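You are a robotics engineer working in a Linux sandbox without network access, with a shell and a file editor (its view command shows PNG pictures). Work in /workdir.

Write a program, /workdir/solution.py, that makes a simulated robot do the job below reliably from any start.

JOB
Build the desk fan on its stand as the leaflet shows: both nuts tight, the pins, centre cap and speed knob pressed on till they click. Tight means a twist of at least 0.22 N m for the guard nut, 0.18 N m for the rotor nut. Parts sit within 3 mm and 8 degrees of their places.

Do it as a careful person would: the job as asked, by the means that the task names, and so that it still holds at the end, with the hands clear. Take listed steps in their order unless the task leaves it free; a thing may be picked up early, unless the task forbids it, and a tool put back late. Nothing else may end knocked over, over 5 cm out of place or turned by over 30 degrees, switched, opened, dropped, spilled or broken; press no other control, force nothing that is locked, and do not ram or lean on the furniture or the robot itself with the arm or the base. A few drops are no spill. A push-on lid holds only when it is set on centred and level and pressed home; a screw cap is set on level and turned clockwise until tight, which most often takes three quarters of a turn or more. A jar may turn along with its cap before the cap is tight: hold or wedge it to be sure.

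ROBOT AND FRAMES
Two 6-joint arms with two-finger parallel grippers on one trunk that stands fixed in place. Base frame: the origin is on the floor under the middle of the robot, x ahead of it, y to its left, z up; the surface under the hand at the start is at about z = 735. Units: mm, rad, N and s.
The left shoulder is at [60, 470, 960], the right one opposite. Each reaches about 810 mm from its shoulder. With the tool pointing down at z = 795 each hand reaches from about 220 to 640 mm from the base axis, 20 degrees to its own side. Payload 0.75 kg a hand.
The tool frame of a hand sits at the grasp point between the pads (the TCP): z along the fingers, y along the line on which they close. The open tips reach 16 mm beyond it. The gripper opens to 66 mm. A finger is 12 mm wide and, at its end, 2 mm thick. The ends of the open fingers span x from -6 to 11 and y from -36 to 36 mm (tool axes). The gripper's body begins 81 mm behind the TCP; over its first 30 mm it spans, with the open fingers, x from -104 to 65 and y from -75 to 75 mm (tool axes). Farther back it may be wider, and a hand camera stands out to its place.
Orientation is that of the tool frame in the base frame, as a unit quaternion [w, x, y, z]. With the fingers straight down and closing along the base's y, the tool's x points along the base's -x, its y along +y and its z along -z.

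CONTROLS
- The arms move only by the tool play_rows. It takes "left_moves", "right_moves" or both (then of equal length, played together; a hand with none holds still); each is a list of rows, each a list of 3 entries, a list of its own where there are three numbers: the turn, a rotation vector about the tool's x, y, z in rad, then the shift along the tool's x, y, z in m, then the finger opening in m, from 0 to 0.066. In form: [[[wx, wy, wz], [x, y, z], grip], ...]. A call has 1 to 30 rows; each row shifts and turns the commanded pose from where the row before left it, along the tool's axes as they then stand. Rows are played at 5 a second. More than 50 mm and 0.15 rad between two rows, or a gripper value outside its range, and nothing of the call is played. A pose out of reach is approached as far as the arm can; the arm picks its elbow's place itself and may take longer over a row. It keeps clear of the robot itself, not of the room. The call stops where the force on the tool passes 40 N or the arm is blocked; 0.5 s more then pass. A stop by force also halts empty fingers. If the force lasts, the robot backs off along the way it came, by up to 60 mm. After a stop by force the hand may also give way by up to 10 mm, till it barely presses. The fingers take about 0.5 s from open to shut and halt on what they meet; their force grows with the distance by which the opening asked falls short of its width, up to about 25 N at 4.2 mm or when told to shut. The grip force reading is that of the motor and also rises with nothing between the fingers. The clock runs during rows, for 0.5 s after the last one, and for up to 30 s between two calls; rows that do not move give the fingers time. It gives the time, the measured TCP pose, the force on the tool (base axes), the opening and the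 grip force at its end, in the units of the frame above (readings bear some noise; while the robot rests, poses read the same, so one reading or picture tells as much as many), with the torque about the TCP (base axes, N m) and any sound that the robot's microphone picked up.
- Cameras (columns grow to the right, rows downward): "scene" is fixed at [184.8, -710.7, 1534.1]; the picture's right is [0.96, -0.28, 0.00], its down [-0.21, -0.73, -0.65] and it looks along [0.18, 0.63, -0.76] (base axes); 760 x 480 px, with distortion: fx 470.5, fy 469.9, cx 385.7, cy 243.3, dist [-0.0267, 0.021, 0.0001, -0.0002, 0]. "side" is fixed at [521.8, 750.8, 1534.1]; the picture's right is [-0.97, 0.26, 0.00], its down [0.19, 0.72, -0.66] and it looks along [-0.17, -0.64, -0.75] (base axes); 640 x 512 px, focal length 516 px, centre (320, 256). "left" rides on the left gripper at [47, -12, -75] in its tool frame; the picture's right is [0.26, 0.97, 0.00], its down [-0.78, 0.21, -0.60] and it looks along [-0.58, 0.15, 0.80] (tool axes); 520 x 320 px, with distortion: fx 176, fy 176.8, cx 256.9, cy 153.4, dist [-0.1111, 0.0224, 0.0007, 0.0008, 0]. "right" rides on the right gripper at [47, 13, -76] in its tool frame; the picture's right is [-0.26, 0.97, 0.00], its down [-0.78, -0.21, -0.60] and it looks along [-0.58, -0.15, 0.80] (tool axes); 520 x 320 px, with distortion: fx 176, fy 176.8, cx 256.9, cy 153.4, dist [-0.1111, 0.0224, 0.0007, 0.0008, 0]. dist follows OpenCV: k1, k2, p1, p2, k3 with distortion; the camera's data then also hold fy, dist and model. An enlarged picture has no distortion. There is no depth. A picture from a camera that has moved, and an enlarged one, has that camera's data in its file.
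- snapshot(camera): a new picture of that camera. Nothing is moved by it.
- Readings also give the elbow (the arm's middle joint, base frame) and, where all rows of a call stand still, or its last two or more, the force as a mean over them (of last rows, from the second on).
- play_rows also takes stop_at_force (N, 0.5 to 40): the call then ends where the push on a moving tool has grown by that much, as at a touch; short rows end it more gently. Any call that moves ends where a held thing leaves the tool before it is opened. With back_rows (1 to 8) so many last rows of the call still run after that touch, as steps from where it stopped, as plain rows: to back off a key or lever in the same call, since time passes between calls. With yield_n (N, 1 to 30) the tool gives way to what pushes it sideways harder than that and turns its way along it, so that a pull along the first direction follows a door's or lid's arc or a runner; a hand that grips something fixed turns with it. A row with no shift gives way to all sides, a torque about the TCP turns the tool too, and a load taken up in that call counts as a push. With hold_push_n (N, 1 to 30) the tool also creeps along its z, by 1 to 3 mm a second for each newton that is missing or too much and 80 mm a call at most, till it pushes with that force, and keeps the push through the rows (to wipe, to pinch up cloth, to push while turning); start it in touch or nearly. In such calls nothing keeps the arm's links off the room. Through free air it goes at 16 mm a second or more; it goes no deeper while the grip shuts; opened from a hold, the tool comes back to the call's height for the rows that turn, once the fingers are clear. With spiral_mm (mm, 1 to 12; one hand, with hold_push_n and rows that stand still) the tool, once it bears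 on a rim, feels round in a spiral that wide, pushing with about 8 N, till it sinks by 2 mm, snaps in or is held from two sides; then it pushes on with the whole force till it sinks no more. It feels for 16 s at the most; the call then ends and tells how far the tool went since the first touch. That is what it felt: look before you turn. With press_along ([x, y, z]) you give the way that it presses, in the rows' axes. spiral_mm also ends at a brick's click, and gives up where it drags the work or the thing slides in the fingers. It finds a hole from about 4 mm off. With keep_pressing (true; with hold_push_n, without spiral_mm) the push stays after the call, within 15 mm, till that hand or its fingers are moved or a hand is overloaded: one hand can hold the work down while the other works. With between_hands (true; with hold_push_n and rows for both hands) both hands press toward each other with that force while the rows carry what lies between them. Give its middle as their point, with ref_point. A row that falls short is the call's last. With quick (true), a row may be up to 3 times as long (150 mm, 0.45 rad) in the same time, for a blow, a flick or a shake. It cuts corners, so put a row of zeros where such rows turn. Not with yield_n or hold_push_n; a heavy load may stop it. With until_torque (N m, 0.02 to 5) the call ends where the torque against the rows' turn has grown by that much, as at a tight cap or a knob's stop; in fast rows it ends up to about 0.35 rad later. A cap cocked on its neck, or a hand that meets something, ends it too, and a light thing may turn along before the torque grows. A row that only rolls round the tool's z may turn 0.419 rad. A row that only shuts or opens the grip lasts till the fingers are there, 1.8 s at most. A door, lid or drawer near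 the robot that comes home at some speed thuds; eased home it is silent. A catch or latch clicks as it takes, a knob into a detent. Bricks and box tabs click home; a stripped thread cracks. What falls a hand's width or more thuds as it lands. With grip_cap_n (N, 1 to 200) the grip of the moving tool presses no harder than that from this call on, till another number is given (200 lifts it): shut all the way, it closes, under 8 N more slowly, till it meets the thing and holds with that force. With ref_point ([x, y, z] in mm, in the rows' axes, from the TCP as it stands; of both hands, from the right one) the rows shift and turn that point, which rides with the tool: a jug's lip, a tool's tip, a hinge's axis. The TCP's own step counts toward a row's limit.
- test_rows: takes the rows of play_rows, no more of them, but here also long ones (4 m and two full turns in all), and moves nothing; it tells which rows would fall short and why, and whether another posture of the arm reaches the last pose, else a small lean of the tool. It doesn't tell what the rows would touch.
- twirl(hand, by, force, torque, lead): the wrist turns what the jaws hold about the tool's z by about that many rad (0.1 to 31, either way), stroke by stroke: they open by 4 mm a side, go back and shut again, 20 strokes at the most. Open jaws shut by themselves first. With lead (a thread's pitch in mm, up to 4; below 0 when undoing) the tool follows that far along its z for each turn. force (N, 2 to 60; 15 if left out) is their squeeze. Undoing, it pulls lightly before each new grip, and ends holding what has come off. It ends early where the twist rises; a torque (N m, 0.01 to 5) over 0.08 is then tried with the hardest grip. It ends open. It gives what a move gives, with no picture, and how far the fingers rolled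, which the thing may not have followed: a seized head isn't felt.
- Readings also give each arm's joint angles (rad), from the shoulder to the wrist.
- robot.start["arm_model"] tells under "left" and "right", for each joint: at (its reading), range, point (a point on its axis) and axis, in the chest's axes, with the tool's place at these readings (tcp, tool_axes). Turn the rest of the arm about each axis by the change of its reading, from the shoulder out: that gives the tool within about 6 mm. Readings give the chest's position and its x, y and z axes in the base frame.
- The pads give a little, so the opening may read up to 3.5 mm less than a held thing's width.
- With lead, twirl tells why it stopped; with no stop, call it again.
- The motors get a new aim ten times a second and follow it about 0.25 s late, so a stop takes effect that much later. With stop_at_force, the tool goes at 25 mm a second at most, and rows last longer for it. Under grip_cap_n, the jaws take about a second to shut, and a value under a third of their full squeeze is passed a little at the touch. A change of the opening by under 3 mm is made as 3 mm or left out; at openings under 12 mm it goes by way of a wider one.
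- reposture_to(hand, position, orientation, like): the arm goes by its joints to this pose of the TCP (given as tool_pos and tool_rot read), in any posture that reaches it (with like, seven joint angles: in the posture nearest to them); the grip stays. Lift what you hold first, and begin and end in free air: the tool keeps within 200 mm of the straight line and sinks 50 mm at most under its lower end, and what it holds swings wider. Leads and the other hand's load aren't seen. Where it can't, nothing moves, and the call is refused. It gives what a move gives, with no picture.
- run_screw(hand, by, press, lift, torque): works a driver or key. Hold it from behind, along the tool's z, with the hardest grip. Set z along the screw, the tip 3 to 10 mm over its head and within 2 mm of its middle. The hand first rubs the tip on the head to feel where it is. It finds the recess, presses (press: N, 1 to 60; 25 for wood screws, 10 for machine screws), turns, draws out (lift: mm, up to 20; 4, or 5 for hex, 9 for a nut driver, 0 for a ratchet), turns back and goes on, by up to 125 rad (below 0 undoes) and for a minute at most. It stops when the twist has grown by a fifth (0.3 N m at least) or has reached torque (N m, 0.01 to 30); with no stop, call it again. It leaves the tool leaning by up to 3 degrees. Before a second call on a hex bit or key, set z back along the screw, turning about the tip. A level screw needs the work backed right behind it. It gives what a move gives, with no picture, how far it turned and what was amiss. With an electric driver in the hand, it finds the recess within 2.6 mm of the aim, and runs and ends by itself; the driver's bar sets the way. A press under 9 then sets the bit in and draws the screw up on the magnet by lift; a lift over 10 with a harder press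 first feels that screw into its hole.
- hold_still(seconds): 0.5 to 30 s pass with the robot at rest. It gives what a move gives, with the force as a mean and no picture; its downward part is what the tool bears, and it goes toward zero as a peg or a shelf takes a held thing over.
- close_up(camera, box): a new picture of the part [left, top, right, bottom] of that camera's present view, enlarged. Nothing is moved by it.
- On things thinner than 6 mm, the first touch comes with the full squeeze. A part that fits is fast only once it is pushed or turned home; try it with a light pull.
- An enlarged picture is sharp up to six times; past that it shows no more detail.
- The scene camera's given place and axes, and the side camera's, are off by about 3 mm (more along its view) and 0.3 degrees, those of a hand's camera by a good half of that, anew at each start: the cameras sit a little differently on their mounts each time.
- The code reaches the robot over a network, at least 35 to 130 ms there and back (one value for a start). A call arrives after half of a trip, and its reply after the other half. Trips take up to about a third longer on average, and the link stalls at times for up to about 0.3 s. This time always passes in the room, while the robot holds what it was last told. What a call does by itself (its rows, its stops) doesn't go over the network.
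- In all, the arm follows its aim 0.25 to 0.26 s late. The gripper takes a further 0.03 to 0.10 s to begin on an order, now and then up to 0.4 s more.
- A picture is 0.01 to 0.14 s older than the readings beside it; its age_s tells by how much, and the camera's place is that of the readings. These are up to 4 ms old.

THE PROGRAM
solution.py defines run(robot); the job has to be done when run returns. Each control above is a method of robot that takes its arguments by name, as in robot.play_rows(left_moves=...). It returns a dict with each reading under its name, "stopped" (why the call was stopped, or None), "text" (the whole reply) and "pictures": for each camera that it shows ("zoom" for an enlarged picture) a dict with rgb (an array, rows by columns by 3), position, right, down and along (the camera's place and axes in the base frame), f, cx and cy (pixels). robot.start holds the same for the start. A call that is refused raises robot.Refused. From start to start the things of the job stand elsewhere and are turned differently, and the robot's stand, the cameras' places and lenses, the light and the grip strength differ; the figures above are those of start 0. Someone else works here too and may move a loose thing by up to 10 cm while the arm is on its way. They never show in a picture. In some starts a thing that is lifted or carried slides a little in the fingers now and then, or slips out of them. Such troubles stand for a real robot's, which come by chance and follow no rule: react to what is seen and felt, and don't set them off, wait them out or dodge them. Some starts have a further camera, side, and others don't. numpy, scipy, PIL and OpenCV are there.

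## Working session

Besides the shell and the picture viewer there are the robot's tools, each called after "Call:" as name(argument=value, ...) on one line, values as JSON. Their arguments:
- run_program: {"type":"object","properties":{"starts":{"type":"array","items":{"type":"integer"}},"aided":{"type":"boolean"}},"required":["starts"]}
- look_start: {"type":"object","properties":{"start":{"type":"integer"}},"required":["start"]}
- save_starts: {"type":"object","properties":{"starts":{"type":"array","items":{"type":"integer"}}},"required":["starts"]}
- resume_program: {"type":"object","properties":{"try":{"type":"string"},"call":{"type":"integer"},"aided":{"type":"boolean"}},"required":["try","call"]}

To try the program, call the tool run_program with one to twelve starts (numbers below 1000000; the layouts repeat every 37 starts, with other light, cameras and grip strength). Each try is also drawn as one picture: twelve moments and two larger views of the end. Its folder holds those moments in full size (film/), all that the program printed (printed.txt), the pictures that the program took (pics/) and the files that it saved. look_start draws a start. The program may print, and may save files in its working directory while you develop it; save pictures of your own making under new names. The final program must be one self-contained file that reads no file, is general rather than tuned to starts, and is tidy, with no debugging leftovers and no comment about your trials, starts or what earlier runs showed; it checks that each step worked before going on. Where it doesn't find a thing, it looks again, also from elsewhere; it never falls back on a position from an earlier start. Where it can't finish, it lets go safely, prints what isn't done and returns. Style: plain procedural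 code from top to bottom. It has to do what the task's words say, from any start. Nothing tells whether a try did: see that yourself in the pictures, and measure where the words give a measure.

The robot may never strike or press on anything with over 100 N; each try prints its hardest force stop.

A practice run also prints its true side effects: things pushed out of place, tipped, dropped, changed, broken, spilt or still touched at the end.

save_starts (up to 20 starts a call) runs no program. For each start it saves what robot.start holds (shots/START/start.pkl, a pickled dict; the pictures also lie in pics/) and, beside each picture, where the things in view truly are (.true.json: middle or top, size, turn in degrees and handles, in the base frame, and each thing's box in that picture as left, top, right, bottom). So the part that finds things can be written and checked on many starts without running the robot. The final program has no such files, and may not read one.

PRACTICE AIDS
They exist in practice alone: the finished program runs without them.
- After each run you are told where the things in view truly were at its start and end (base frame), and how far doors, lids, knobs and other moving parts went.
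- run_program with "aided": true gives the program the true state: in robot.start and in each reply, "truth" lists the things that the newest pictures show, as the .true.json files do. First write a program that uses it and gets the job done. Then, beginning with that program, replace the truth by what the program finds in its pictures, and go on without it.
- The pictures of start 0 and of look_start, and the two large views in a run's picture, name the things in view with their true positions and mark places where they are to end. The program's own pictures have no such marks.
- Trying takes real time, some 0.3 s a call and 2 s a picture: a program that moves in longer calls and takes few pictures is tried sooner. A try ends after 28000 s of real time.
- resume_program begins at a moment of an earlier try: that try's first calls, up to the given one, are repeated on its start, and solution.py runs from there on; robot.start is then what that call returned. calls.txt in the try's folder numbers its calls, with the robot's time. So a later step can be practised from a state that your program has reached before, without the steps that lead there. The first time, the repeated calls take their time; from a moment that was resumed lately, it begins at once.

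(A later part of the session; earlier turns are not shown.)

Call:
run_program(starts=[20,21,22,23,24,25,26,27,28,29,30,31], aided=false)

```text
start 20: the program ran to its end; ended at 3495 s after 4164 calls; force stops 1, the hardest at 40 N; side effects: none; picture: runs/050_start20/film.png
truly, at the start (base frame, mm): fan stand middle [472.0, 10.0, 818.0], turned -91.0 degrees; rear guard middle [599.0, 240.0, 757.0], turned 78.0 degrees; brass spacer middle [413.0, -157.0, 740.0], turned -135.0 degrees; rotor hub middle [331.0, 217.0, 744.0], turned 173.0 degrees; fan blade middle [302.0, 82.0, 748.0], turned 129.0 degrees; fan blade middle [327.0, -122.0, 748.0], turned -63.0 degrees; fan blade middle [433.0, -242.0, 748.0], turned 179.0 degrees; fan blade middle [567.0, -381.0, 748.0], turned 30.0 degrees; hub cover middle [342.0, 307.0, 742.0], turned -6.0 degrees; front guard middle [587.0, -180.0, 768.0], turned 178.0 degrees; guard nut middle [437.0, 130.0, 741.0], turned -95.0 degrees; rotor nut middle [323.0, 494.0, 745.0], turned -135.0 degrees; guard pin middle [465.0, -125.0, 742.0], turned -104.0 degrees; guard pin middle [460.0, -333.0, 742.0], turned 102.0 degrees; guard pin middle [388.0, -295.0, 742.0], turned -164.0 degrees; guard pin middle [425.0, -102.0, 742.0], turned -167.0 degrees
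truly, at the end (base frame, mm): fan stand middle [347.0, 90.0, 818.0], turned -66.0 degrees; rear guard middle [381.0, 105.0, 854.0], turned 54.0 degrees; brass spacer middle [413.0, -157.0, 740.0], turned -135.0 degrees; rotor hub middle [339.0, 259.0, 744.0], turned -159.0 degrees; fan blade middle [349.0, 413.0, 748.0], turned 160.0 degrees; fan blade middle [327.0, -122.0, 748.0], turned -63.0 degrees; fan blade middle [433.0, -242.0, 748.0], turned 179.0 degrees; fan blade middle [567.0, -381.0, 748.0], turned 30.0 degrees; hub cover middle [342.0, 311.0, 742.0], turned -8.0 degrees; front guard middle [587.0, -180.0, 768.0], turned 178.0 degrees; guard nut middle [379.0, 104.0, 842.0], turned 53.0 degrees; rotor nut middle [323.0, 494.0, 745.0], turned -135.0 degrees; guard pin middle [465.0, -125.0, 742.0], turned -104.0 degrees; guard pin middle [460.0, -333.0, 742.0], turned 102.0 degrees; guard pin middle [388.0, -295.0, 742.0], turned -164.0 degrees; guard pin middle [425.0, -102.0, 742.0], turned -167.0 degrees
Stopped because the guard nut does not get tight. Not done: guard nut, spacer, hub, blade 1, blade 2, blade 3, blade 4, cover, rotor nut, front guard, pin 1, pin 2, pin 3, pin 4, cap.

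start 21: the program ran to its end; ended at 1555 s after 1660 calls; force stops 0; side effects: none; picture: runs/050_start21/film.png
truly, at the start (base frame, mm): fan stand middle [612.0, -93.0, 818.0], turned -4.0 degrees; rear guard middle [573.0, 169.0, 757.0], turned 48.0 degrees; brass spacer middle [351.0, 1.0, 740.0], turned 50.0 degrees; rotor hub middle [356.0, 311.0, 744.0], turned 164.0 degrees; fan blade middle [354.0, -514.0, 748.0], turned -83.0 degrees; fan blade middle [272.0, -126.0, 748.0], turned -53.0 degrees; fan blade middle [298.0, -234.0, 748.0], turned -82.0 degrees; fan blade middle [512.0, -248.0, 748.0], turned -95.0 degrees; hub cover middle [359.0, 86.0, 742.0], turned 0.0 degrees; front guard middle [664.0, -329.0, 768.0], turned 102.0 degrees; guard nut middle [327.0, 398.0, 741.0], turned -20.0 degrees; rotor nut middle [333.0, 164.0, 745.0], turned 134.0 degrees; guard pin middle [341.0, -379.0, 742.0], turned -10.0 degrees; guard pin middle [400.0, -254.0, 742.0], turned -173.0 degrees; guard pin middle [478.0, -373.0, 742.0], turned 8.0 degrees; guard pin middle [444.0, -142.0, 742.0], turned -9.0 degrees
truly, at the end (base frame, mm): fan stand middle [433.0, -72.0, 818.0], turned 97.0 degrees; rear guard middle [399.0, -77.0, 852.0], turned 98.0 degrees; brass spacer middle [399.0, -76.0, 851.0], turned -119.0 degrees; rotor hub middle [399.0, -77.0, 865.0], turned -177.0 degrees; fan blade middle [353.0, -76.0, 873.0], turned -175.0 degrees; fan blade middle [398.0, -123.0, 873.0], turned -85.0 degrees; fan blade middle [445.0, -79.0, 873.0], turned 3.0 degrees; fan blade middle [401.0, -31.0, 873.0], turned 94.0 degrees; hub cover middle [398.0, -77.0, 881.0], turned 42.0 degrees; front guard middle [398.0, -76.0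, 904.0], turned -172.0 degrees; guard nut middle [399.0, -77.0, 839.0], turned -134.0 degrees; rotor nut middle [399.0, -77.0, 899.0], turned 79.0 degrees; guard pin middle [339.0, -157.0, 880.0], turned -89.0 degrees; guard pin middle [318.0, -17.0, 880.0], turned 172.0 degrees; guard pin middle [479.0, -137.0, 880.0], turned -66.0 degrees; guard pin middle [458.0, 3.0, 881.0], turned 71.0 degrees
The fan is built.

start 22: the program ran to its end; ended at 1652 s after 1748 calls; force stops 0; side effects: none; picture: runs/050_start22/film.png
truly, at the start (base frame, mm): fan stand middle [564.0, -87.0, 818.0], turned -91.0 degrees; rear guard middle [598.0, 265.0, 757.0], turned -11.0 degrees; brass spacer middle [386.0, -91.0, 740.0], turned 17.0 degrees; rotor hub middle [434.0, 188.0, 744.0], turned 105.0 degrees; fan blade middle [482.0, 59.0, 748.0], turned 101.0 degrees; fan blade middle [570.0, 93.0, 748.0], turned 41.0 degrees; fan blade middle [305.0, -235.0, 748.0], turned -115.0 degrees; fan blade middle [360.0, -338.0, 748.0], turned -93.0 degrees; hub cover middle [289.0, 178.0, 742.0], turned 132.0 degrees; front guard middle [534.0, -284.0, 768.0], turned -103.0 degrees; guard nut middle [331.0, -44.0, 741.0], turned 176.0 degrees; rotor nut middle [304.0, 405.0, 745.0], turned 72.0 degrees; guard pin middle [507.0, -459.0, 742.0], turned -161.0 degrees; guard pin middle [556.0, -432.0, 742.0], turned -150.0 degrees; guard pin middle [315.0, -156.0, 742.0], turned -146.0 degrees; guard pin middle [385.0, -473.0, 742.0], turned -74.0 degrees
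truly, at the end (base frame, mm): fan stand middle [358.0, -81.0, 818.0], turned -99.0 degrees; rear guard middle [392.0, -86.0, 852.0], turned -8.0 degrees; brass spacer middle [392.0, -86.0, 851.0], turned -4.0 degrees; rotor hub middle [392.0, -87.0, 865.0], turned -13.0 degrees; fan blade middle [349.0, -72.0, 873.0], turned 167.0 degrees; fan blade middle [377.0, -130.0, 873.0], turned -104.0 degrees; fan blade middle [407.0, -43.0, 873.0], turned 76.0 degrees; fan blade middle [436.0, -102.0, 873.0], turned -14.0 degrees; hub cover middle [392.0, -87.0, 881.0], turned 176.0 degrees; front guard middle [392.0, -87.0, 904.0], turned -98.0 degrees; guard nut middle [392.0, -87.0, 839.0], turned 156.0 degrees; rotor nut middle [392.0, -87.0, 899.0], turned 77.0 degrees; guard pin middle [332.0, -6.0, 880.0], turned 172.0 degrees; guard pin middle [312.0, -146.0, 880.0], turned -118.0 degrees; guard pin middle [472.0, -26.0, 881.0], turned 85.0 degrees; guard pin middle [452.0, -166.0, 880.0], turned -83.0 degrees
The fan is built.

start 23: the program ran to its end; ended at 1667 s after 1789 calls; force stops 0; side effects: none; picture: runs/050_start23/film.png
truly, at the start (base frame, mm): fan stand middle [577.0, -65.0, 818.0], turned 88.0 degrees; rear guard middle [521.0, 217.0, 757.0], turned 88.0 degrees; brass spacer middle [466.0, 59.0, 740.0], turned 44.0 degrees; rotor hub middle [302.0, 426.0, 744.0], turned -154.0 degrees; fan blade middle [418.0, -60.0, 748.0], turned -35.0 degrees; fan blade middle [291.0, -21.0, 748.0], turned 102.0 degrees; fan blade middle [342.0, -309.0, 748.0], turned 2.0 degrees; fan blade middle [350.0, -182.0, 748.0], turned -10.0 degrees; hub cover middle [289.0, 271.0, 742.0], turned -69.0 degrees; front guard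 middle [535.0, -274.0, 768.0], turned -68.0 degrees; guard nut middle [386.0, 50.0, 741.0], turned -113.0 degrees; rotor nut middle [365.0, 150.0, 745.0], turned -113.0 degrees; guard pin middle [358.0, -382.0, 742.0], turned 142.0 degrees; guard pin middle [279.0, -310.0, 742.0], turned -77.0 degrees; guard pin middle [277.0, -473.0, 742.0], turned -48.0 degrees; guard pin middle [360.0, -130.0, 742.0], turned -169.0 degrees
truly, at the end (base frame, mm): fan stand middle [402.0, 25.0, 818.0], turned 84.0 degrees; rear guard middle [367.0, 28.0, 852.0], turned 84.0 degrees; brass spacer middle [368.0, 29.0, 851.0], turned -33.0 degrees; rotor hub middle [367.0, 29.0, 865.0], turned 80.0 degrees; fan blade middle [323.0, 42.0, 873.0], turned 169.0 degrees; fan blade middle [411.0, 16.0, 873.0], turned -10.0 degrees; fan blade middle [379.0, 73.0, 873.0], turned 80.0 degrees; fan blade middle [353.0, -15.0, 873.0], turned -101.0 degrees; hub cover middle [367.0, 29.0, 881.0], turned 20.0 degrees; front guard middle [367.0, 28.0, 904.0], turned -6.0 degrees; guard nut middle [367.0, 29.0, 839.0], turned -123.0 degrees; rotor nut middle [367.0, 29.0, 899.0], turned -129.0 degrees; guard pin middle [445.0, 91.0, 880.0], turned 70.0 degrees; guard pin middle [304.0, 106.0, 881.0], turned -150.0 degrees; guard pin middle [289.0, -35.0, 880.0], turned -155.0 degrees; guard pin middle [430.0, -50.0, 880.0], turned -63.0 degrees
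The fan is built.

start 24: the program ran to its end; ended at 1452 s after 1673 calls; force stops 0; side effects: none; picture: runs/050_start24/film.png
truly, at the start (base frame, mm): fan stand middle [544.0, 22.0, 818.0], turned -107.0 degrees; rear guard middle [564.0, 256.0, 757.0], turned 169.0 degrees; brass spacer middle [384.0, -55.0, 740.0], turned 178.0 degrees; rotor hub middle [576.0, 489.0, 744.0], turned 92.0 degrees; fan blade middle [335.0, 96.0, 748.0], turned 172.0 degrees; fan blade middle [354.0, 17.0, 748.0], turned 62.0 degrees; fan blade middle [310.0, -202.0, 748.0], turned -105.0 degrees; fan blade middle [402.0, -167.0, 748.0], turned -78.0 degrees; hub cover middle [311.0, 306.0, 742.0], turned 72.0 degrees; front guard middle [603.0, -220.0, 768.0], turned 4.0 degrees; guard nut middle [380.0, 189.0, 741.0], turned -117.0 degrees; rotor nut middle [382.0, 339.0, 745.0], turned 81.0 degrees; guard pin middle [515.0, -358.0, 742.0], turned -16.0 degrees; guard pin middle [283.0, -48.0, 742.0], turned -32.0 degrees; guard pin middle [336.0, -279.0, 742.0], turned -124.0 degrees; guard pin middle [342.0, -127.0, 742.0], turned -118.0 degrees
truly, at the end (base frame, mm): fan stand middle [355.0, 130.0, 818.0], turned -115.0 degrees; rear guard middle [387.0, 116.0, 852.0], turned 154.0 degrees; brass spacer middle [387.0, 115.0, 851.0], turned 169.0 degrees; rotor hub middle [386.0, 115.0, 865.0], turned 61.0 degrees; fan blade middle [348.0, 141.0, 873.0], turned 152.0 degrees; fan blade middle [425.0, 90.0, 873.0], turned -27.0 degrees; fan blade middle [361.0, 77.0, 873.0], turned -118.0 degrees; fan blade middle [412.0, 153.0, 873.0], turned 62.0 degrees; hub cover middle [387.0, 115.0, 881.0], turned 131.0 degrees; front guard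 middle [386.0, 115.0, 904.0], turned -26.0 degrees; guard nut middle [386.0, 115.0, 839.0], turned -105.0 degrees; rotor nut middle [386.0, 115.0, 899.0], turned 36.0 degrees; guard pin middle [419.0, 21.0, 880.0], turned -63.0 degrees; guard pin middle [292.0, 83.0, 880.0], turned -151.0 degrees; guard pin middle [481.0, 148.0, 881.0], turned 58.0 degrees; guard pin middle [354.0, 210.0, 880.0], turned 96.0 degrees
The fan is built.

start 25: the program ran to its end; ended at 1526 s after 1677 calls; force stops 0; side effects: none; picture: runs/050_start25/film.png
truly, at the start (base frame, mm): fan stand middle [520.0, 95.0, 818.0], turned -90.0 degrees; rear guard middle [550.0, 353.0, 757.0], turned 82.0 degrees; brass spacer middle [369.0, -27.0, 740.0], turned 97.0 degrees; rotor hub middle [363.0, 335.0, 744.0], turned -146.0 degrees; fan blade middle [369.0, -98.0, 748.0], turned -97.0 degrees; fan blade middle [436.0, -57.0, 748.0], turned -90.0 degrees; fan blade middle [360.0, 39.0, 748.0], turned 154.0 degrees; fan blade middle [433.0, -150.0, 748.0], turned -90.0 degrees; hub cover middle [370.0, 435.0, 742.0], turned -172.0 degrees; front guard middle [595.0, -105.0, 768.0], turned -114.0 degrees; guard nut middle [359.0, 171.0, 741.0], turned 7.0 degrees; rotor nut middle [443.0, 506.0, 745.0], turned 4.0 degrees; guard pin middle [346.0, -231.0, 742.0], turned -11.0 degrees; guard pin middle [687.0, -272.0, 742.0], turned 116.0 degrees; guard pin middle [326.0, -164.0, 742.0], turned 105.0 degrees; guard pin middle [538.0, -300.0, 742.0], turned 104.0 degrees
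truly, at the end (base frame, mm): fan stand middle [390.0, 176.0, 818.0], turned 152.0 degrees; rear guard middle [374.0, 144.0, 852.0], turned 63.0 degrees; brass spacer middle [374.0, 146.0, 851.0], turned 159.0 degrees; rotor hub middle [374.0, 145.0, 865.0], turned 148.0 degrees; fan blade middle [337.0, 173.0, 873.0], turned 149.0 degrees; fan blade middle [402.0, 181.0, 873.0], turned 58.0 degrees; fan blade middle [409.0, 116.0, 873.0], turned -34.0 degrees; fan blade middle [345.0, 109.0, 873.0], turned -123.0 degrees; hub cover middle [373.0, 145.0, 881.0], turned 125.0 degrees; front guard middle [373.0, 145.0, 904.0], turned -117.0 degrees; guard nut middle [374.0, 145.0, 839.0], turned 14.0 degrees; rotor nut middle [374.0, 145.0, 899.0], turned -72.0 degrees; guard pin middle [404.0, 49.0, 880.0], turned -71.0 degrees; guard pin middle [343.0, 240.0, 880.0], turned 58.0 degrees; guard pin middle [279.0, 114.0, 880.0], turned -128.0 degrees; guard pin middle [469.0, 175.0, 881.0], turned 54.0 degrees
The fan is built.

start 26: the program ran to its end; ended at 1663 s after 1754 calls; force stops 0; side effects: none; picture: runs/050_start26/film.png
truly, at the start (base frame, mm): fan stand middle [589.0, 91.0, 818.0], turned -83.0 degrees; rear guard middle [626.0, 334.0, 757.0], turned 136.0 degrees; brass spacer middle [346.0, 164.0, 740.0], turned 147.0 degrees; rotor hub middle [397.0, 71.0, 744.0], turned -140.0 degrees; fan blade middle [333.0, -47.0, 748.0], turned -90.0 degrees; fan blade middle [444.0, -54.0, 748.0], turned -70.0 degrees; fan blade middle [324.0, -170.0, 748.0], turned 163.0 degrees; fan blade middle [431.0, -176.0, 748.0], turned -95.0 degrees; hub cover middle [394.0, 444.0, 742.0], turned -171.0 degrees; front guard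 middle [591.0, -130.0, 768.0], turned -96.0 degrees; guard nut middle [417.0, 213.0, 741.0], turned 160.0 degrees; rotor nut middle [336.0, 229.0, 745.0], turned 173.0 degrees; guard pin middle [593.0, -316.0, 742.0], turned 72.0 degrees; guard pin middle [419.0, -348.0, 742.0], turned -62.0 degrees; guard pin middle [641.0, -281.0, 742.0], turned 156.0 degrees; guard pin middle [556.0, -280.0, 742.0], turned 66.0 degrees
truly, at the end (base frame, mm): fan stand middle [397.0, 160.0, 818.0], turned 159.0 degrees; rear guard middle [384.0, 127.0, 852.0], turned 71.0 degrees; brass spacer middle [385.0, 127.0, 851.0], turned 153.0 degrees; rotor hub middle [384.0, 127.0, 865.0], turned -114.0 degrees; fan blade middle [345.0, 150.0, 873.0], turned 155.0 degrees; fan blade middle [424.0, 105.0, 873.0], turned -22.0 degrees; fan blade middle [362.0, 87.0, 873.0], turned -112.0 degrees; fan blade middle [407.0, 167.0, 873.0], turned 66.0 degrees; hub cover middle [385.0, 127.0, 881.0], turned 150.0 degrees; front guard middle [385.0, 127.0, 904.0], turned -19.0 degrees; guard nut middle [384.0, 127.0, 839.0], turned 156.0 degrees; rotor nut middle [384.0, 127.0, 899.0], turned 169.0 degrees; guard pin middle [474.0, 170.0, 880.0], turned 48.0 degrees; guard pin middle [427.0, 37.0, 881.0], turned -91.0 degrees; guard pin middle [294.0, 83.0, 881.0], turned -148.0 degrees; guard pin middle [341.0, 217.0, 880.0], turned 88.0 degrees
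The fan is built.

start 27: the program ran to its end; ended at 1567 s after 1677 calls; force stops 0; side effects: none; picture: runs/050_start27/film.png
truly, at the start (base frame, mm): fan stand middle [498.0, -19.0, 818.0], turned 3.0 degrees; rear guard middle [696.0, 362.0, 757.0], turned -27.0 degrees; brass spacer middle [293.0, 344.0, 740.0], turned -124.0 degrees; rotor hub middle [509.0, 383.0, 744.0], turned -144.0 degrees; fan blade middle [325.0, 51.0, 748.0], turned 18.0 degrees; fan blade middle [324.0, -241.0, 748.0], turned -92.0 degrees; fan blade middle [270.0, -106.0, 748.0], turned -106.0 degrees; fan blade middle [621.0, 106.0, 748.0], turned 7.0 degrees; hub cover middle [478.0, 282.0, 742.0], turned 93.0 degrees; front guard middle [578.0, -259.0, 768.0], turned 101.0 degrees; guard nut middle [348.0, 140.0, 741.0], turned 97.0 degrees; rotor nut middle [352.0, 462.0, 745.0], turned -73.0 degrees; guard pin middle [370.0, -181.0, 742.0], turned -28.0 degrees; guard pin middle [425.0, -158.0, 742.0], turned -56.0 degrees; guard pin middle [393.0, 7.0, 742.0], turned -131.0 degrees; guard pin middle [309.0, -388.0, 742.0], turned 156.0 degrees
truly, at the end (base frame, mm): fan stand middle [346.0, -1.0, 818.0], turned 90.0 degrees; rear guard middle [311.0, -1.0, 852.0], turned 1.0 degrees; brass spacer middle [311.0, 0.0, 851.0], turned -49.0 degrees; rotor hub middle [311.0, 0.0, 865.0], turned 176.0 degrees; fan blade middle [317.0, 45.0, 873.0], turned 88.0 degrees; fan blade middle [356.0, -9.0, 873.0], turned -6.0 degrees; fan blade middle [265.0, 7.0, 873.0], turned 178.0 degrees; fan blade middle [303.0, -46.0, 873.0], turned -93.0 degrees; hub cover middle [310.0, -1.0, 881.0], turned 52.0 degrees; front guard middle [311.0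, -1.0, 904.0], turned -180.0 degrees; guard nut middle [311.0, 0.0, 839.0], turned -11.0 degrees; rotor nut middle [311.0, 0.0, 899.0], turned -154.0 degrees; guard pin middle [239.0, 69.0, 880.0], turned -150.0 degrees; guard pin middle [383.0, -71.0, 880.0], turned -44.0 degrees; guard pin middle [381.0, 70.0, 880.0], turned 108.0 degrees; guard pin middle [241.0, -73.0, 880.0], turned -138.0 degrees
The fan is built.

start 28: the program ran to its end; ended at 1649 s after 1708 calls; force stops 0; side effects: none; picture: runs/050_start28/film.png
truly, at the start (base frame, mm): fan stand middle [591.0, -153.0, 818.0], turned 103.0 degrees; rear guard middle [582.0, 107.0, 757.0], turned -84.0 degrees; brass spacer middle [344.0, -191.0, 740.0], turned -68.0 degrees; rotor hub middle [293.0, 17.0, 744.0], turned 166.0 degrees; fan blade middle [273.0, -329.0, 748.0], turned 91.0 degrees; fan blade middle [429.0, -227.0, 748.0], turned 116.0 degrees; fan blade middle [344.0, -127.0, 748.0], turned -148.0 degrees; fan blade middle [373.0, -316.0, 748.0], turned -7.0 degrees; hub cover middle [334.0, 176.0, 742.0], turned 5.0 degrees; front guard middle [573.0, -383.0, 768.0], turned -83.0 degrees; guard nut middle [413.0, -33.0, 741.0], turned -10.0 degrees; rotor nut middle [294.0, 282.0, 745.0], turned -154.0 degrees; guard pin middle [327.0, -372.0, 742.0], turned 30.0 degrees; guard pin middle [423.0, -491.0, 742.0], turned 155.0 degrees; guard pin middle [377.0, -480.0, 742.0], turned 16.0 degrees; guard pin middle [498.0, -549.0, 742.0], turned -150.0 degrees
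truly, at the end (base frame, mm): fan stand middle [396.0, -114.0, 818.0], turned -169.0 degrees; rear guard middle [403.0, -148.0, 852.0], turned -78.0 degrees; brass spacer middle [403.0, -149.0, 851.0], turned -120.0 degrees; rotor hub middle [403.0, -149.0, 865.0], turned 97.0 degrees; fan blade middle [402.0, -103.0, 873.0], turned 97.0 degrees; fan blade middle [449.0, -149.0, 873.0], turned 6.0 degrees; fan blade middle [357.0, -150.0, 873.0], turned -173.0 degrees; fan blade middle [404.0, -195.0, 873.0], turned -83.0 degrees; hub cover middle [403.0, -149.0, 881.0], turned -20.0 degrees; front guard middle [403.0, -148.0, 904.0], turned -78.0 degrees; guard nut middle [403.0, -149.0, 839.0], turned -29.0 degrees; rotor nut middle [403.0, -149.0, 899.0], turned 142.0 degrees; guard pin middle [457.0, -65.0, 880.0], turned 48.0 degrees; guard pin middle [487.0, -203.0, 880.0], turned -62.0 degrees; guard pin middle [319.0, -94.0, 880.0], turned 173.0 degrees; guard pin middle [348.0, -232.0, 880.0], turned -108.0 degrees
The fan is built.

start 29: the program ran to its end; ended at 1760 s after 1752 calls; force stops 0; side effects: none; picture: runs/050_start29/film.png
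truly, at the start (base frame, mm): fan stand middle [512.0, -35.0, 818.0], turned 84.0 degrees; rear guard middle [575.0, 318.0, 757.0], turned 104.0 degrees; brass spacer middle [348.0, 73.0, 740.0], turned -172.0 degrees; rotor hub middle [338.0, 300.0, 744.0], turned -171.0 degrees; fan blade middle [312.0, 4.0, 748.0], turned -13.0 degrees; fan blade middle [502.0, 154.0, 748.0], turned 152.0 degrees; fan blade middle [336.0, -100.0, 748.0], turned -175.0 degrees; fan blade middle [427.0, -173.0, 748.0], turned -138.0 degrees; hub cover middle [389.0, 179.0, 742.0], turned -34.0 degrees; front guard middle [635.0, -313.0, 768.0], turned 161.0 degrees; guard nut middle [328.0, 389.0, 741.0], turned 166.0 degrees; rotor nut middle [413.0, 327.0, 745.0], turned 6.0 degrees; guard pin middle [319.0, -198.0, 742.0], turned -123.0 degrees; guard pin middle [321.0, -242.0, 742.0], turned -164.0 degrees; guard pin middle [483.0, -316.0, 742.0], turned 39.0 degrees; guard pin middle [284.0, -293.0, 742.0], turned 164.0 degrees
truly, at the end (base frame, mm): fan stand middle [353.0, -28.0, 818.0], turned 96.0 degrees; rear guard middle [318.0, -32.0, 852.0], turned 5.0 degrees; brass spacer middle [319.0, -31.0, 851.0], turned 113.0 degrees; rotor hub middle [318.0, -32.0, 865.0], turned 2.0 degrees; fan blade middle [321.0, 14.0, 873.0], turned 94.0 degrees; fan blade middle [315.0, -78.0, 873.0], turned -88.0 degrees; fan blade middle [364.0, -36.0, 873.0], turned 0.0 degrees; fan blade middle [273.0, -30.0, 873.0], turned -177.0 degrees; hub cover middle [318.0, -32.0, 881.0], turned 168.0 degrees; front guard middle [318.0, -32.0, 904.0], turned -175.0 degrees; guard nut middle [318.0, -32.0, 839.0], turned 43.0 degrees; rotor nut middle [318.0, -32.0, 899.0], turned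 -126.0 degrees; guard pin middle [242.0, 32.0, 880.0], turned -176.0 degrees; guard pin middle [382.0, 45.0, 880.0], turned 59.0 degrees; guard pin middle [254.0, -109.0, 880.0], turned -160.0 degrees; guard pin middle [395.0, -96.0, 880.0], turned -72.0 degrees
The fan is built.

start 30: the program ran to its end; ended at 1784 s after 1711 calls; force stops 0; side effects: none; picture: runs/050_start30/film.png
truly, at the start (base frame, mm): fan stand middle [470.0, -5.0, 818.0], turned -90.0 degrees; rear guard middle [572.0, 201.0, 757.0], turned 161.0 degrees; brass spacer middle [480.0, -139.0, 740.0], turned -77.0 degrees; rotor hub middle [570.0, 390.0, 744.0], turned 49.0 degrees; fan blade middle [400.0, -196.0, 748.0], turned 168.0 degrees; fan blade middle [623.0, -154.0, 748.0], turned 60.0 degrees; fan blade middle [296.0, -255.0, 748.0], turned -85.0 degrees; fan blade middle [416.0, -278.0, 748.0], turned 59.0 degrees; hub cover middle [343.0, 212.0, 742.0], turned 25.0 degrees; front guard middle [573.0, -328.0, 768.0], turned -86.0 degrees; guard nut middle [347.0, 125.0, 741.0], turned -83.0 degrees; rotor nut middle [288.0, 370.0, 745.0], turned -99.0 degrees; guard pin middle [363.0, -448.0, 742.0], turned -26.0 degrees; guard pin middle [267.0, -370.0, 742.0], turned -85.0 degrees; guard pin middle [343.0, -327.0, 742.0], turned -148.0 degrees; guard pin middle [330.0, -58.0, 742.0], turned 35.0 degrees
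truly, at the end (base frame, mm): fan stand middle [351.0, -68.0, 818.0], turned -101.0 degrees; rear guard middle [385.0, -75.0, 852.0], turned 169.0 degrees; brass spacer middle [385.0, -75.0, 851.0], turned 98.0 degrees; rotor hub middle [385.0, -75.0, 865.0], turned -106.0 degrees; fan blade middle [428.0, -93.0, 873.0], turned -16.0 degrees; fan blade middle [368.0, -118.0, 873.0], turned -106.0 degrees; fan blade middle [342.0, -59.0, 873.0], turned 164.0 degrees; fan blade middle [402.0, -33.0, 873.0], turned 74.0 degrees; hub cover middle [385.0, -76.0, 881.0], turned 63.0 degrees; front guard middle [385.0, -75.0, 904.0], turned -12.0 degrees; guard nut middle [385.0, -75.0, 839.0], turned -20.0 degrees; rotor nut middle [385.0, -75.0, 899.0], turned -66.0 degrees; guard pin middle [441.0, -159.0, 880.0], turned -38.0 degrees; guard pin middle [330.0, 8.0, 880.0], turned 176.0 degrees; guard pin middle [469.0, -20.0, 880.0], turned 67.0 degrees; guard pin middle [302.0, -131.0, 881.0], turned 164.0 degrees
The fan is built.

start 31: the program ran to its end; ended at 1550 s after 1684 calls; force stops 0; side effects: none; picture: runs/050_start31/film.png
truly, at the start (base frame, mm): fan stand middle [461.0, -52.0, 818.0], turned 92.0 degrees; rear guard middle [519.0, 157.0, 757.0], turned 81.0 degrees; brass spacer middle [219.0, 161.0, 740.0], turned -77.0 degrees; rotor hub middle [281.0, 80.0, 744.0], turned -100.0 degrees; fan blade middle [300.0, -14.0, 748.0], turned 73.0 degrees; fan blade middle [336.0, -208.0, 748.0], turned -177.0 degrees; fan blade middle [251.0, -244.0, 748.0], turned 131.0 degrees; fan blade middle [536.0, -456.0, 748.0], turned -1.0 degrees; hub cover middle [359.0, 159.0, 742.0], turned 90.0 degrees; front guard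 middle [560.0, -293.0, 768.0], turned 88.0 degrees; guard nut middle [315.0, 323.0, 741.0], turned -42.0 degrees; rotor nut middle [266.0, 156.0, 745.0], turned 32.0 degrees; guard pin middle [296.0, -314.0, 742.0], turned -109.0 degrees; guard pin middle [413.0, -376.0, 742.0], turned -88.0 degrees; guard pin middle [449.0, -159.0, 742.0], turned -151.0 degrees; guard pin middle [426.0, -229.0, 742.0], turned -48.0 degrees
truly, at the end (base frame, mm): fan stand middle [389.0, -30.0, 818.0], turned 101.0 degrees; rear guard middle [355.0, -37.0, 852.0], turned 101.0 degrees; brass spacer middle [354.0, -37.0, 851.0], turned 35.0 degrees; rotor hub middle [354.0, -37.0, 865.0], turned -83.0 degrees; fan blade middle [355.0, -83.0, 873.0], turned -84.0 degrees; fan blade middle [308.0, -37.0, 873.0], turned -173.0 degrees; fan blade middle [353.0, 9.0, 873.0], turned 97.0 degrees; fan blade middle [400.0, -37.0, 873.0], turned 6.0 degrees; hub cover middle [355.0, -36.0, 881.0], turned 8.0 degrees; front guard middle [355.0, -36.0, 904.0], turned 101.0 degrees; guard nut middle [355.0, -37.0, 839.0], turned 27.0 degrees; rotor nut middle [355.0, -37.0, 899.0], turned 88.0 degrees; guard pin middle [437.0, -93.0, 881.0], turned -51.0 degrees; guard pin middle [272.0, 20.0, 880.0], turned -170.0 degrees; guard pin middle [298.0, -119.0, 880.0], turned -124.0 degrees; guard pin middle [411.0, 46.0, 881.0], turned 45.0 degrees
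The fan is built.
```

```bash
cd /workdir; dev/TT 050 | cut -c1-170 | head -70; RUN=050 dev/S 20 "===== rear guard" 90 | cut -c1-200
```

```text
050_start20 [guard nut] 279.8 c275 < play_rows stopped in row 5 (left hand): F at 40 N 
050_start20 [guard nut] 668.2 c721 TROUBLE the guard nut does not get tight
050_start20 [guard nut] 1077.3 c1214 TROUBLE the guard nut does not get tight
050_start20 [guard nut] 1490.1 c1710 TROUBLE the guard nut does not get tight
050_start20 [guard nut] 1900.4 c2201 TROUBLE the guard nut does not get tight
050_start20 [guard nut] 2298.1 c2692 TROUBLE the guard nut does not get tight
050_start20 [guard nut] 2690.9 c3172 TROUBLE the guard nut does not get tight
050_start20 [guard nut] 3087.6 c3667 TROUBLE the guard nut does not get tight
050_start20 [guard nut] 3482.3 c4158 TROUBLE the guard nut does not get tight
050_start21 [pin 2] 1296.0 c1383 LOW -8.991866180360262
050_start22 [pin 4] 1469.6 c1573 TROUBLE the pin 4 is not where it was
050_start23 [stand ] 117.4 c115 TROUBLE the spacer is not where it was
050_start23 [blade 3] 758.9 c839 LOW -10.246772475167404
050_start23 [pin 4] 1488.9 c1606 TROUBLE the left arm fell short
050_start24 [pin 1] 1089.9 c1278 LOW -12.81031720693727
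050_start24 [pin 2] 1179.2 c1361 LOW -15.512633534944598
050_start25 [pin 2] 1166.2 c1311 TROUBLE the pin 2 is not where it was
050_start25 [pin 2] 1248.8 c1379 LOW -15.545206532698444
050_start26 [front guard] 1121.0 c1185 TROUBLE the right arm was stopped: stopped in row 5 (right hand): the held thing left the tool
050_start26 [front guard] 1155.7 c1222 TROUBLE the right arm was stopped: stopped in row 5 (right hand): the held thing left the tool
050_start27 [pin 3] 1236.1 c1384 TROUBLE the pin 3 is not where it was
050_start27 [pin 4] 1373.9 c1489 TROUBLE out of the right arm's reach
050_start28 [pin 4] 1466.7 c1520 TROUBLE the pin 4 is not where it was
050_start29 [cap ] 1683.9 c1664 TROUBLE the cap is not where it was
050_start30 [knob ] 150.6 c117 TROUBLE the knob is not where it was
050_start30 [pin 1] 1313.1 c1297 TROUBLE the pin 1 is not where it was
===== rear guard
PLAN rear guard left cost 0.13 True [398.  54. 830.] tilt [0. 0.]
grip rear guard 3.0 [-1.3   0.46 -1.12]
lined up True rear guard rel [ -0.01  -0.24 100.37] [  -0.2   -0.5 -179.9]
pushed rear guard rel [ 0.54 -0.04 94.08] [ -0.1   0.2 179.7]
load rear guard rel [ 0.81 -0.38 95.22] [ -1.    0.1 179.3] [0.89 0.62 0.93]
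DONE rear guard rel [ 0.46 -0.3  94.66] [ -0.   -0.1 179.7] [0.55 0.06 0.34] [True, True, True]
===== guard nut
PLAN guard nut left cost 0.12 True [398.  54. 833.] tilt [0. 0.]
grip guard nut 47.8 [-0.69 -0.53 -0.11]
lined up True guard nut rel [  0.09   0.09 112.92] [-0.2  0.2 15.2]
pushed guard nut rel [  1.36   3.2  107.35] [ 0.5 -0.5 15.1]
bear 4 [-3.5  4.8  7.8] [-0.   -0.05  0.03]
  < play_rows stopped in row 5 (left hand): the force on the tool passed its limit at 40 N (the readings are from after the stop); the commanded pose is now t
spiral guard nut rel [ 0.37 -1.12 98.25] [-0.3 -1.3 15.9]
load guard nut rel [  0.44   0.21 106.15] [ 0.  -0.  17.3] [0.48 7.85 0.04]
stroke 7.9 2.84 45.2
NUT guard nut rel [ -0.01  -0.03 106.1 ] [ 0.  -0.1  0. ] stand rel [395.66  55.11 735.03] [ -0.   -0.1 -96.7] regrip [ 0.63 -0.34 -0.01] 46.8
stroke 7.8 2.84 45.8
NUT guard nut rel [ -0.01  -0.06 104.82] [-0.  -0.1  0. ] stand rel [396.    54.27 735.03] [ -0.   -0.1 -97. ] regrip [-0.18 -0.76  1.1 ] 48.0
stroke 6.5 2.84 46.8
NUT guard nut rel [ -0.01  -0.06 103.49] [ 0.  -0.1  0. ] stand rel [396.04  54.99 735.03] [ -0.   -0.1 -96.8] regrip [-0.29 -0.35  0.5 ] 48.8
stroke 5.2 2.83 48.8
NUT guard nut rel [ -0.04  -0.03 102.2 ] [-0.  -0.1  0. ] stand rel [396.55  55.   735.03] [ -0.   -0.1 -97.3] regrip [-0.83  0.5   0.03] 48.0
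stroke 3.9 2.84 47.5
NUT guard nut rel [ -0.05  -0.06 100.98] [ 0.  -0.1 -0. ] stand rel [397.49  53.91 735.03] [  0.   -0.1 -97.9] regrip [-0.2   0.12  0.92] 45.5
  < play_rows stopped in row 9 (left hand): the torque grew by the amount asked; the commanded pose is now the measured one []
stroke 2.7 -0.34 45.2
NUT guard nut rel [  0.01   0.03 100.54] [ 0.1 -0.1 -0. ] stand rel [397.17  53.33 735.03] [  0.   -0.1 -97.2] regrip [ 0.23 -0.54  1.15] 46.2
  < play_rows stopped in row 3 (left hand): the torque grew by the amount asked; the commanded pose is now the measured one []
stroke 2.2 -2.68 45.2
NUT guard nut rel [ -0.03   0.05 100.5 ] [ 0. -0.  0.] stand rel [396.78  52.88 735.03] [  0.   -0.1 -85.3] regrip [-0.38  0.11  2.24] 46.8
  < play_rows stopped in row 3 (left hand): the torque grew by the amount asked; the commanded pose is now the measured one []
stroke 2.2 -2.77 45.8
NUT guard nut rel [ -0.05   0.01 100.53] [ 0.  -0.1  0. ] stand rel [395.63  53.51 735.03] [  0.   -0.1 -83.9] regrip [-0.26 -0.08  1.02] 46.5
  < play_rows stopped in row 3 (left hand): the torque grew by the amount asked; the commanded pose is now the measured one []
stroke 2.2 -2.66 45.2
NUT guard nut rel [ -0.02   0.02 100.53] [-0.  -0.1 -0. ] stand rel [396.17  54.06 735.03] [  0.   -0.1 -91. ] regrip [ 0.54 -0.73  0.67] 47.2
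  < play_rows stopped in row 3 (left hand): the torque grew by the amount asked; the commanded pose is now the measured one []
stroke 2.2 -2.57 45.2
NUT guard nut rel [  0.09  -0.17 100.53] [ 0. -0.  0.] stand rel [396.4   54.25 735.03] [  -0.    -0.1 -112.5] regrip [ 0.46 -0.37  2.28] 48.0
  < play_rows stopped in row 3 (left hand): the torque grew by the amount asked; the commanded pose is now the measured one []
stroke 2.2 -2.45 45.2
NUT guard nut rel [  0.1   -0.06 100.61] [ 0.1  0.1 -0. ] stand rel [396.43  58.66 735.03] [  -0.    -0.1 -125.6] regrip [ 0.05 -0.68  0.4 ] 48.8
  < play_rows stopped in row 2 (left hand): the torque grew by the amount asked; the commanded pose is now the measured one []
stroke 2.3 -2.74 48.8
NUT guard nut rel [  0.05  -0.12 100.59] [ 0.1 -0.   0. ] stand rel [396.28  58.41 735.03] [  -0.    -0.1 -121. ] regrip [-0.27  0.39  0.12] 48.5
  < play_rows stopped in row 2 (left hand): the torque grew by the amount asked; the commanded pose is now the measured one []
stroke 2.3 -2.77 46.0
NUT guard nut rel [  0.05  -0.06 100.55] [ 0.1 -0.  -0. ] stand rel [394.11  62.06 735.03] [   0.    -0.1 -115.3] regrip [-0.26  0.6   1.6 ] 45.5
  < play_rows stopped in row 2 (left hand): the torque grew by the amount asked; the commanded pose is now the measured one []
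stroke 2.2 -2.8 45.5
NUT guard nut rel [  0.07  -0.06 100.58] [ 0.2 -0.   0. ] stand rel [393.71  60.91 735.03] [   0.    -0.1 -117.9] regrip [0.   0.52 0.98] 45.2
  < play_rows stopped in row 2 (left hand): the torque grew by the amount asked; the commanded pose is now the measured one []
stroke 2.3 -2.76 45.2
NUT guard nut rel [  0.07  -0.15 100.56] [-0.  0. -0.] stand rel [393.87  58.91 735.03] [   0.    -0.1 -124.6] regrip [-0.62  1.04 -0.08] 45.5
  < play_rows stopped in row 2 (left hand): the torque grew by the amount asked; the commanded pose is now the measured one []
stroke 2.3 -2.76 45.2
NUT guard nut rel [  0.19  -0.06 100.55] [ 0.  0. -0.] stand rel [394.23  58.64 735.04] [   0.    -0.1 -128. ] regrip [-0.22 -0.   -0.08] 46.2
  < play_rows stopped in row 3 (left hand): the torque grew by the amount asked; the commanded pose is now the measured one []
stroke 2.3 -2.69 45.2
NUT guard nut rel [  0.22  -0.13 100.61] [ 0.1 -0.  -0. ] stand rel [394.48  58.32 735.04] [  -0.    -0.1 -141. ] regrip [ 0.46 -0.88  0.99] 47.0
  < play_rows stopped in row 3 (left hand): the torque grew by the amount asked; the commanded pose is now the measured one []
stroke 2.3 -2.6 45.2
NUT guard nut rel [  0.23  -0.08 100.62] [ 0.1  0.  -0. ] stand rel [395.01  57.97 735.04] [  -0.    -0.1 -156.7] regrip [-0.14 -0.58  1.36] 47.8
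  < play_rows stopped in row 3 (left hand): the torque grew by the amount asked; the commanded pose is now the measured one []
stroke 2.3 -2.49 45.2
NUT guard nut rel [  0.05   0.07 100.56] [ 0. -0.  0.] stand rel [394.1   59.41 735.04] [  -0.    -0.1 -156.8] regrip [-0.43 -0.5  -0.4 ] 48.8
  < play_rows stopped in row 2 (left hand): the torque grew by the amount asked; the commanded pose is now the measured one []
stroke 2.3 -2.79 48.8
NUT guard nut rel [  0.05   0.04 100.54] [ 0. -0. -0.] stand rel [392.94  59.34 735.04] [   0.    -0.1 -139.7] regrip [-0.11  0.31 -0.41] 49.0
  < play_rows stopped in row 2 (left hand): the torque grew by the amount asked; the commanded pose is now the measured one []
stroke 2.2 -2.8 48.8
NUT guard nut rel [  0.13   0.09 100.56] [ 0.1 -0.1 -0.1] stand rel [392.75  58.05 735.05] [   0.    -0.1 -141.6] regrip [-0.47 -0.2   1.73] 49.0
  < play_rows stopped in row 2 (left hand): the torque grew by the amount asked; the commanded pose is now the measured one []
stroke 2.3 -2.81 49.0
NUT guard nut rel [  0.02  -0.01 100.61] [ 0.1 -0.  -0. ] stand rel [393.43  56.67 735.05] [   0.    -0.1 -149.2] regrip [-0.68  0.81 -0.01] 48.5
  < play_rows stopped in row 2 (left hand): the torque grew by the amount asked; the commanded pose is now the measured one []
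stroke 2.3 -2.81 46.0
NUT guard nut rel [  0.06   0.05 100.52] [ 0. -0.  0.] stand rel [390.66  60.22 735.05] [   0.    -0.1 -144.7] regrip [ 0.26 -0.67  1.39] 46.2
  < play_rows stopped in row 2 (left hand): the torque grew by the amount asked; the commanded pose is now the measured one []
stroke 2.2 -2.79 45.2
NUT guard nut rel [  0.06   0.01 100.54] [0.2 0.  0. ] stand rel [389.96  58.92 735.05] [   0.    -0.1 -155.8] regrip [ 0.03 -0.06  0.8 ] 45.5
TROUBLE the guard nut does not get tight
GONE []
grip guard nut 48.8 [ 0.09 -0.2   0.75]
  < play_rows stopped in row 2 (left hand): the torque grew by the amount asked; the commanded pose is now the measured one []
stroke 2.4 0.11 48.8
NUT guard nut rel [  0.07  -0.01 100.57] [ 0.1  0.  -0. ] stand rel [390.62  58.34 735.07] [   0.    -0.1 -159.8] regrip [-0.59  1.04 -0.86] 46.5
  < play_rows stopped in row 3 (left hand): the torque grew by the amount asked; the commanded pose is now the measured one []
```

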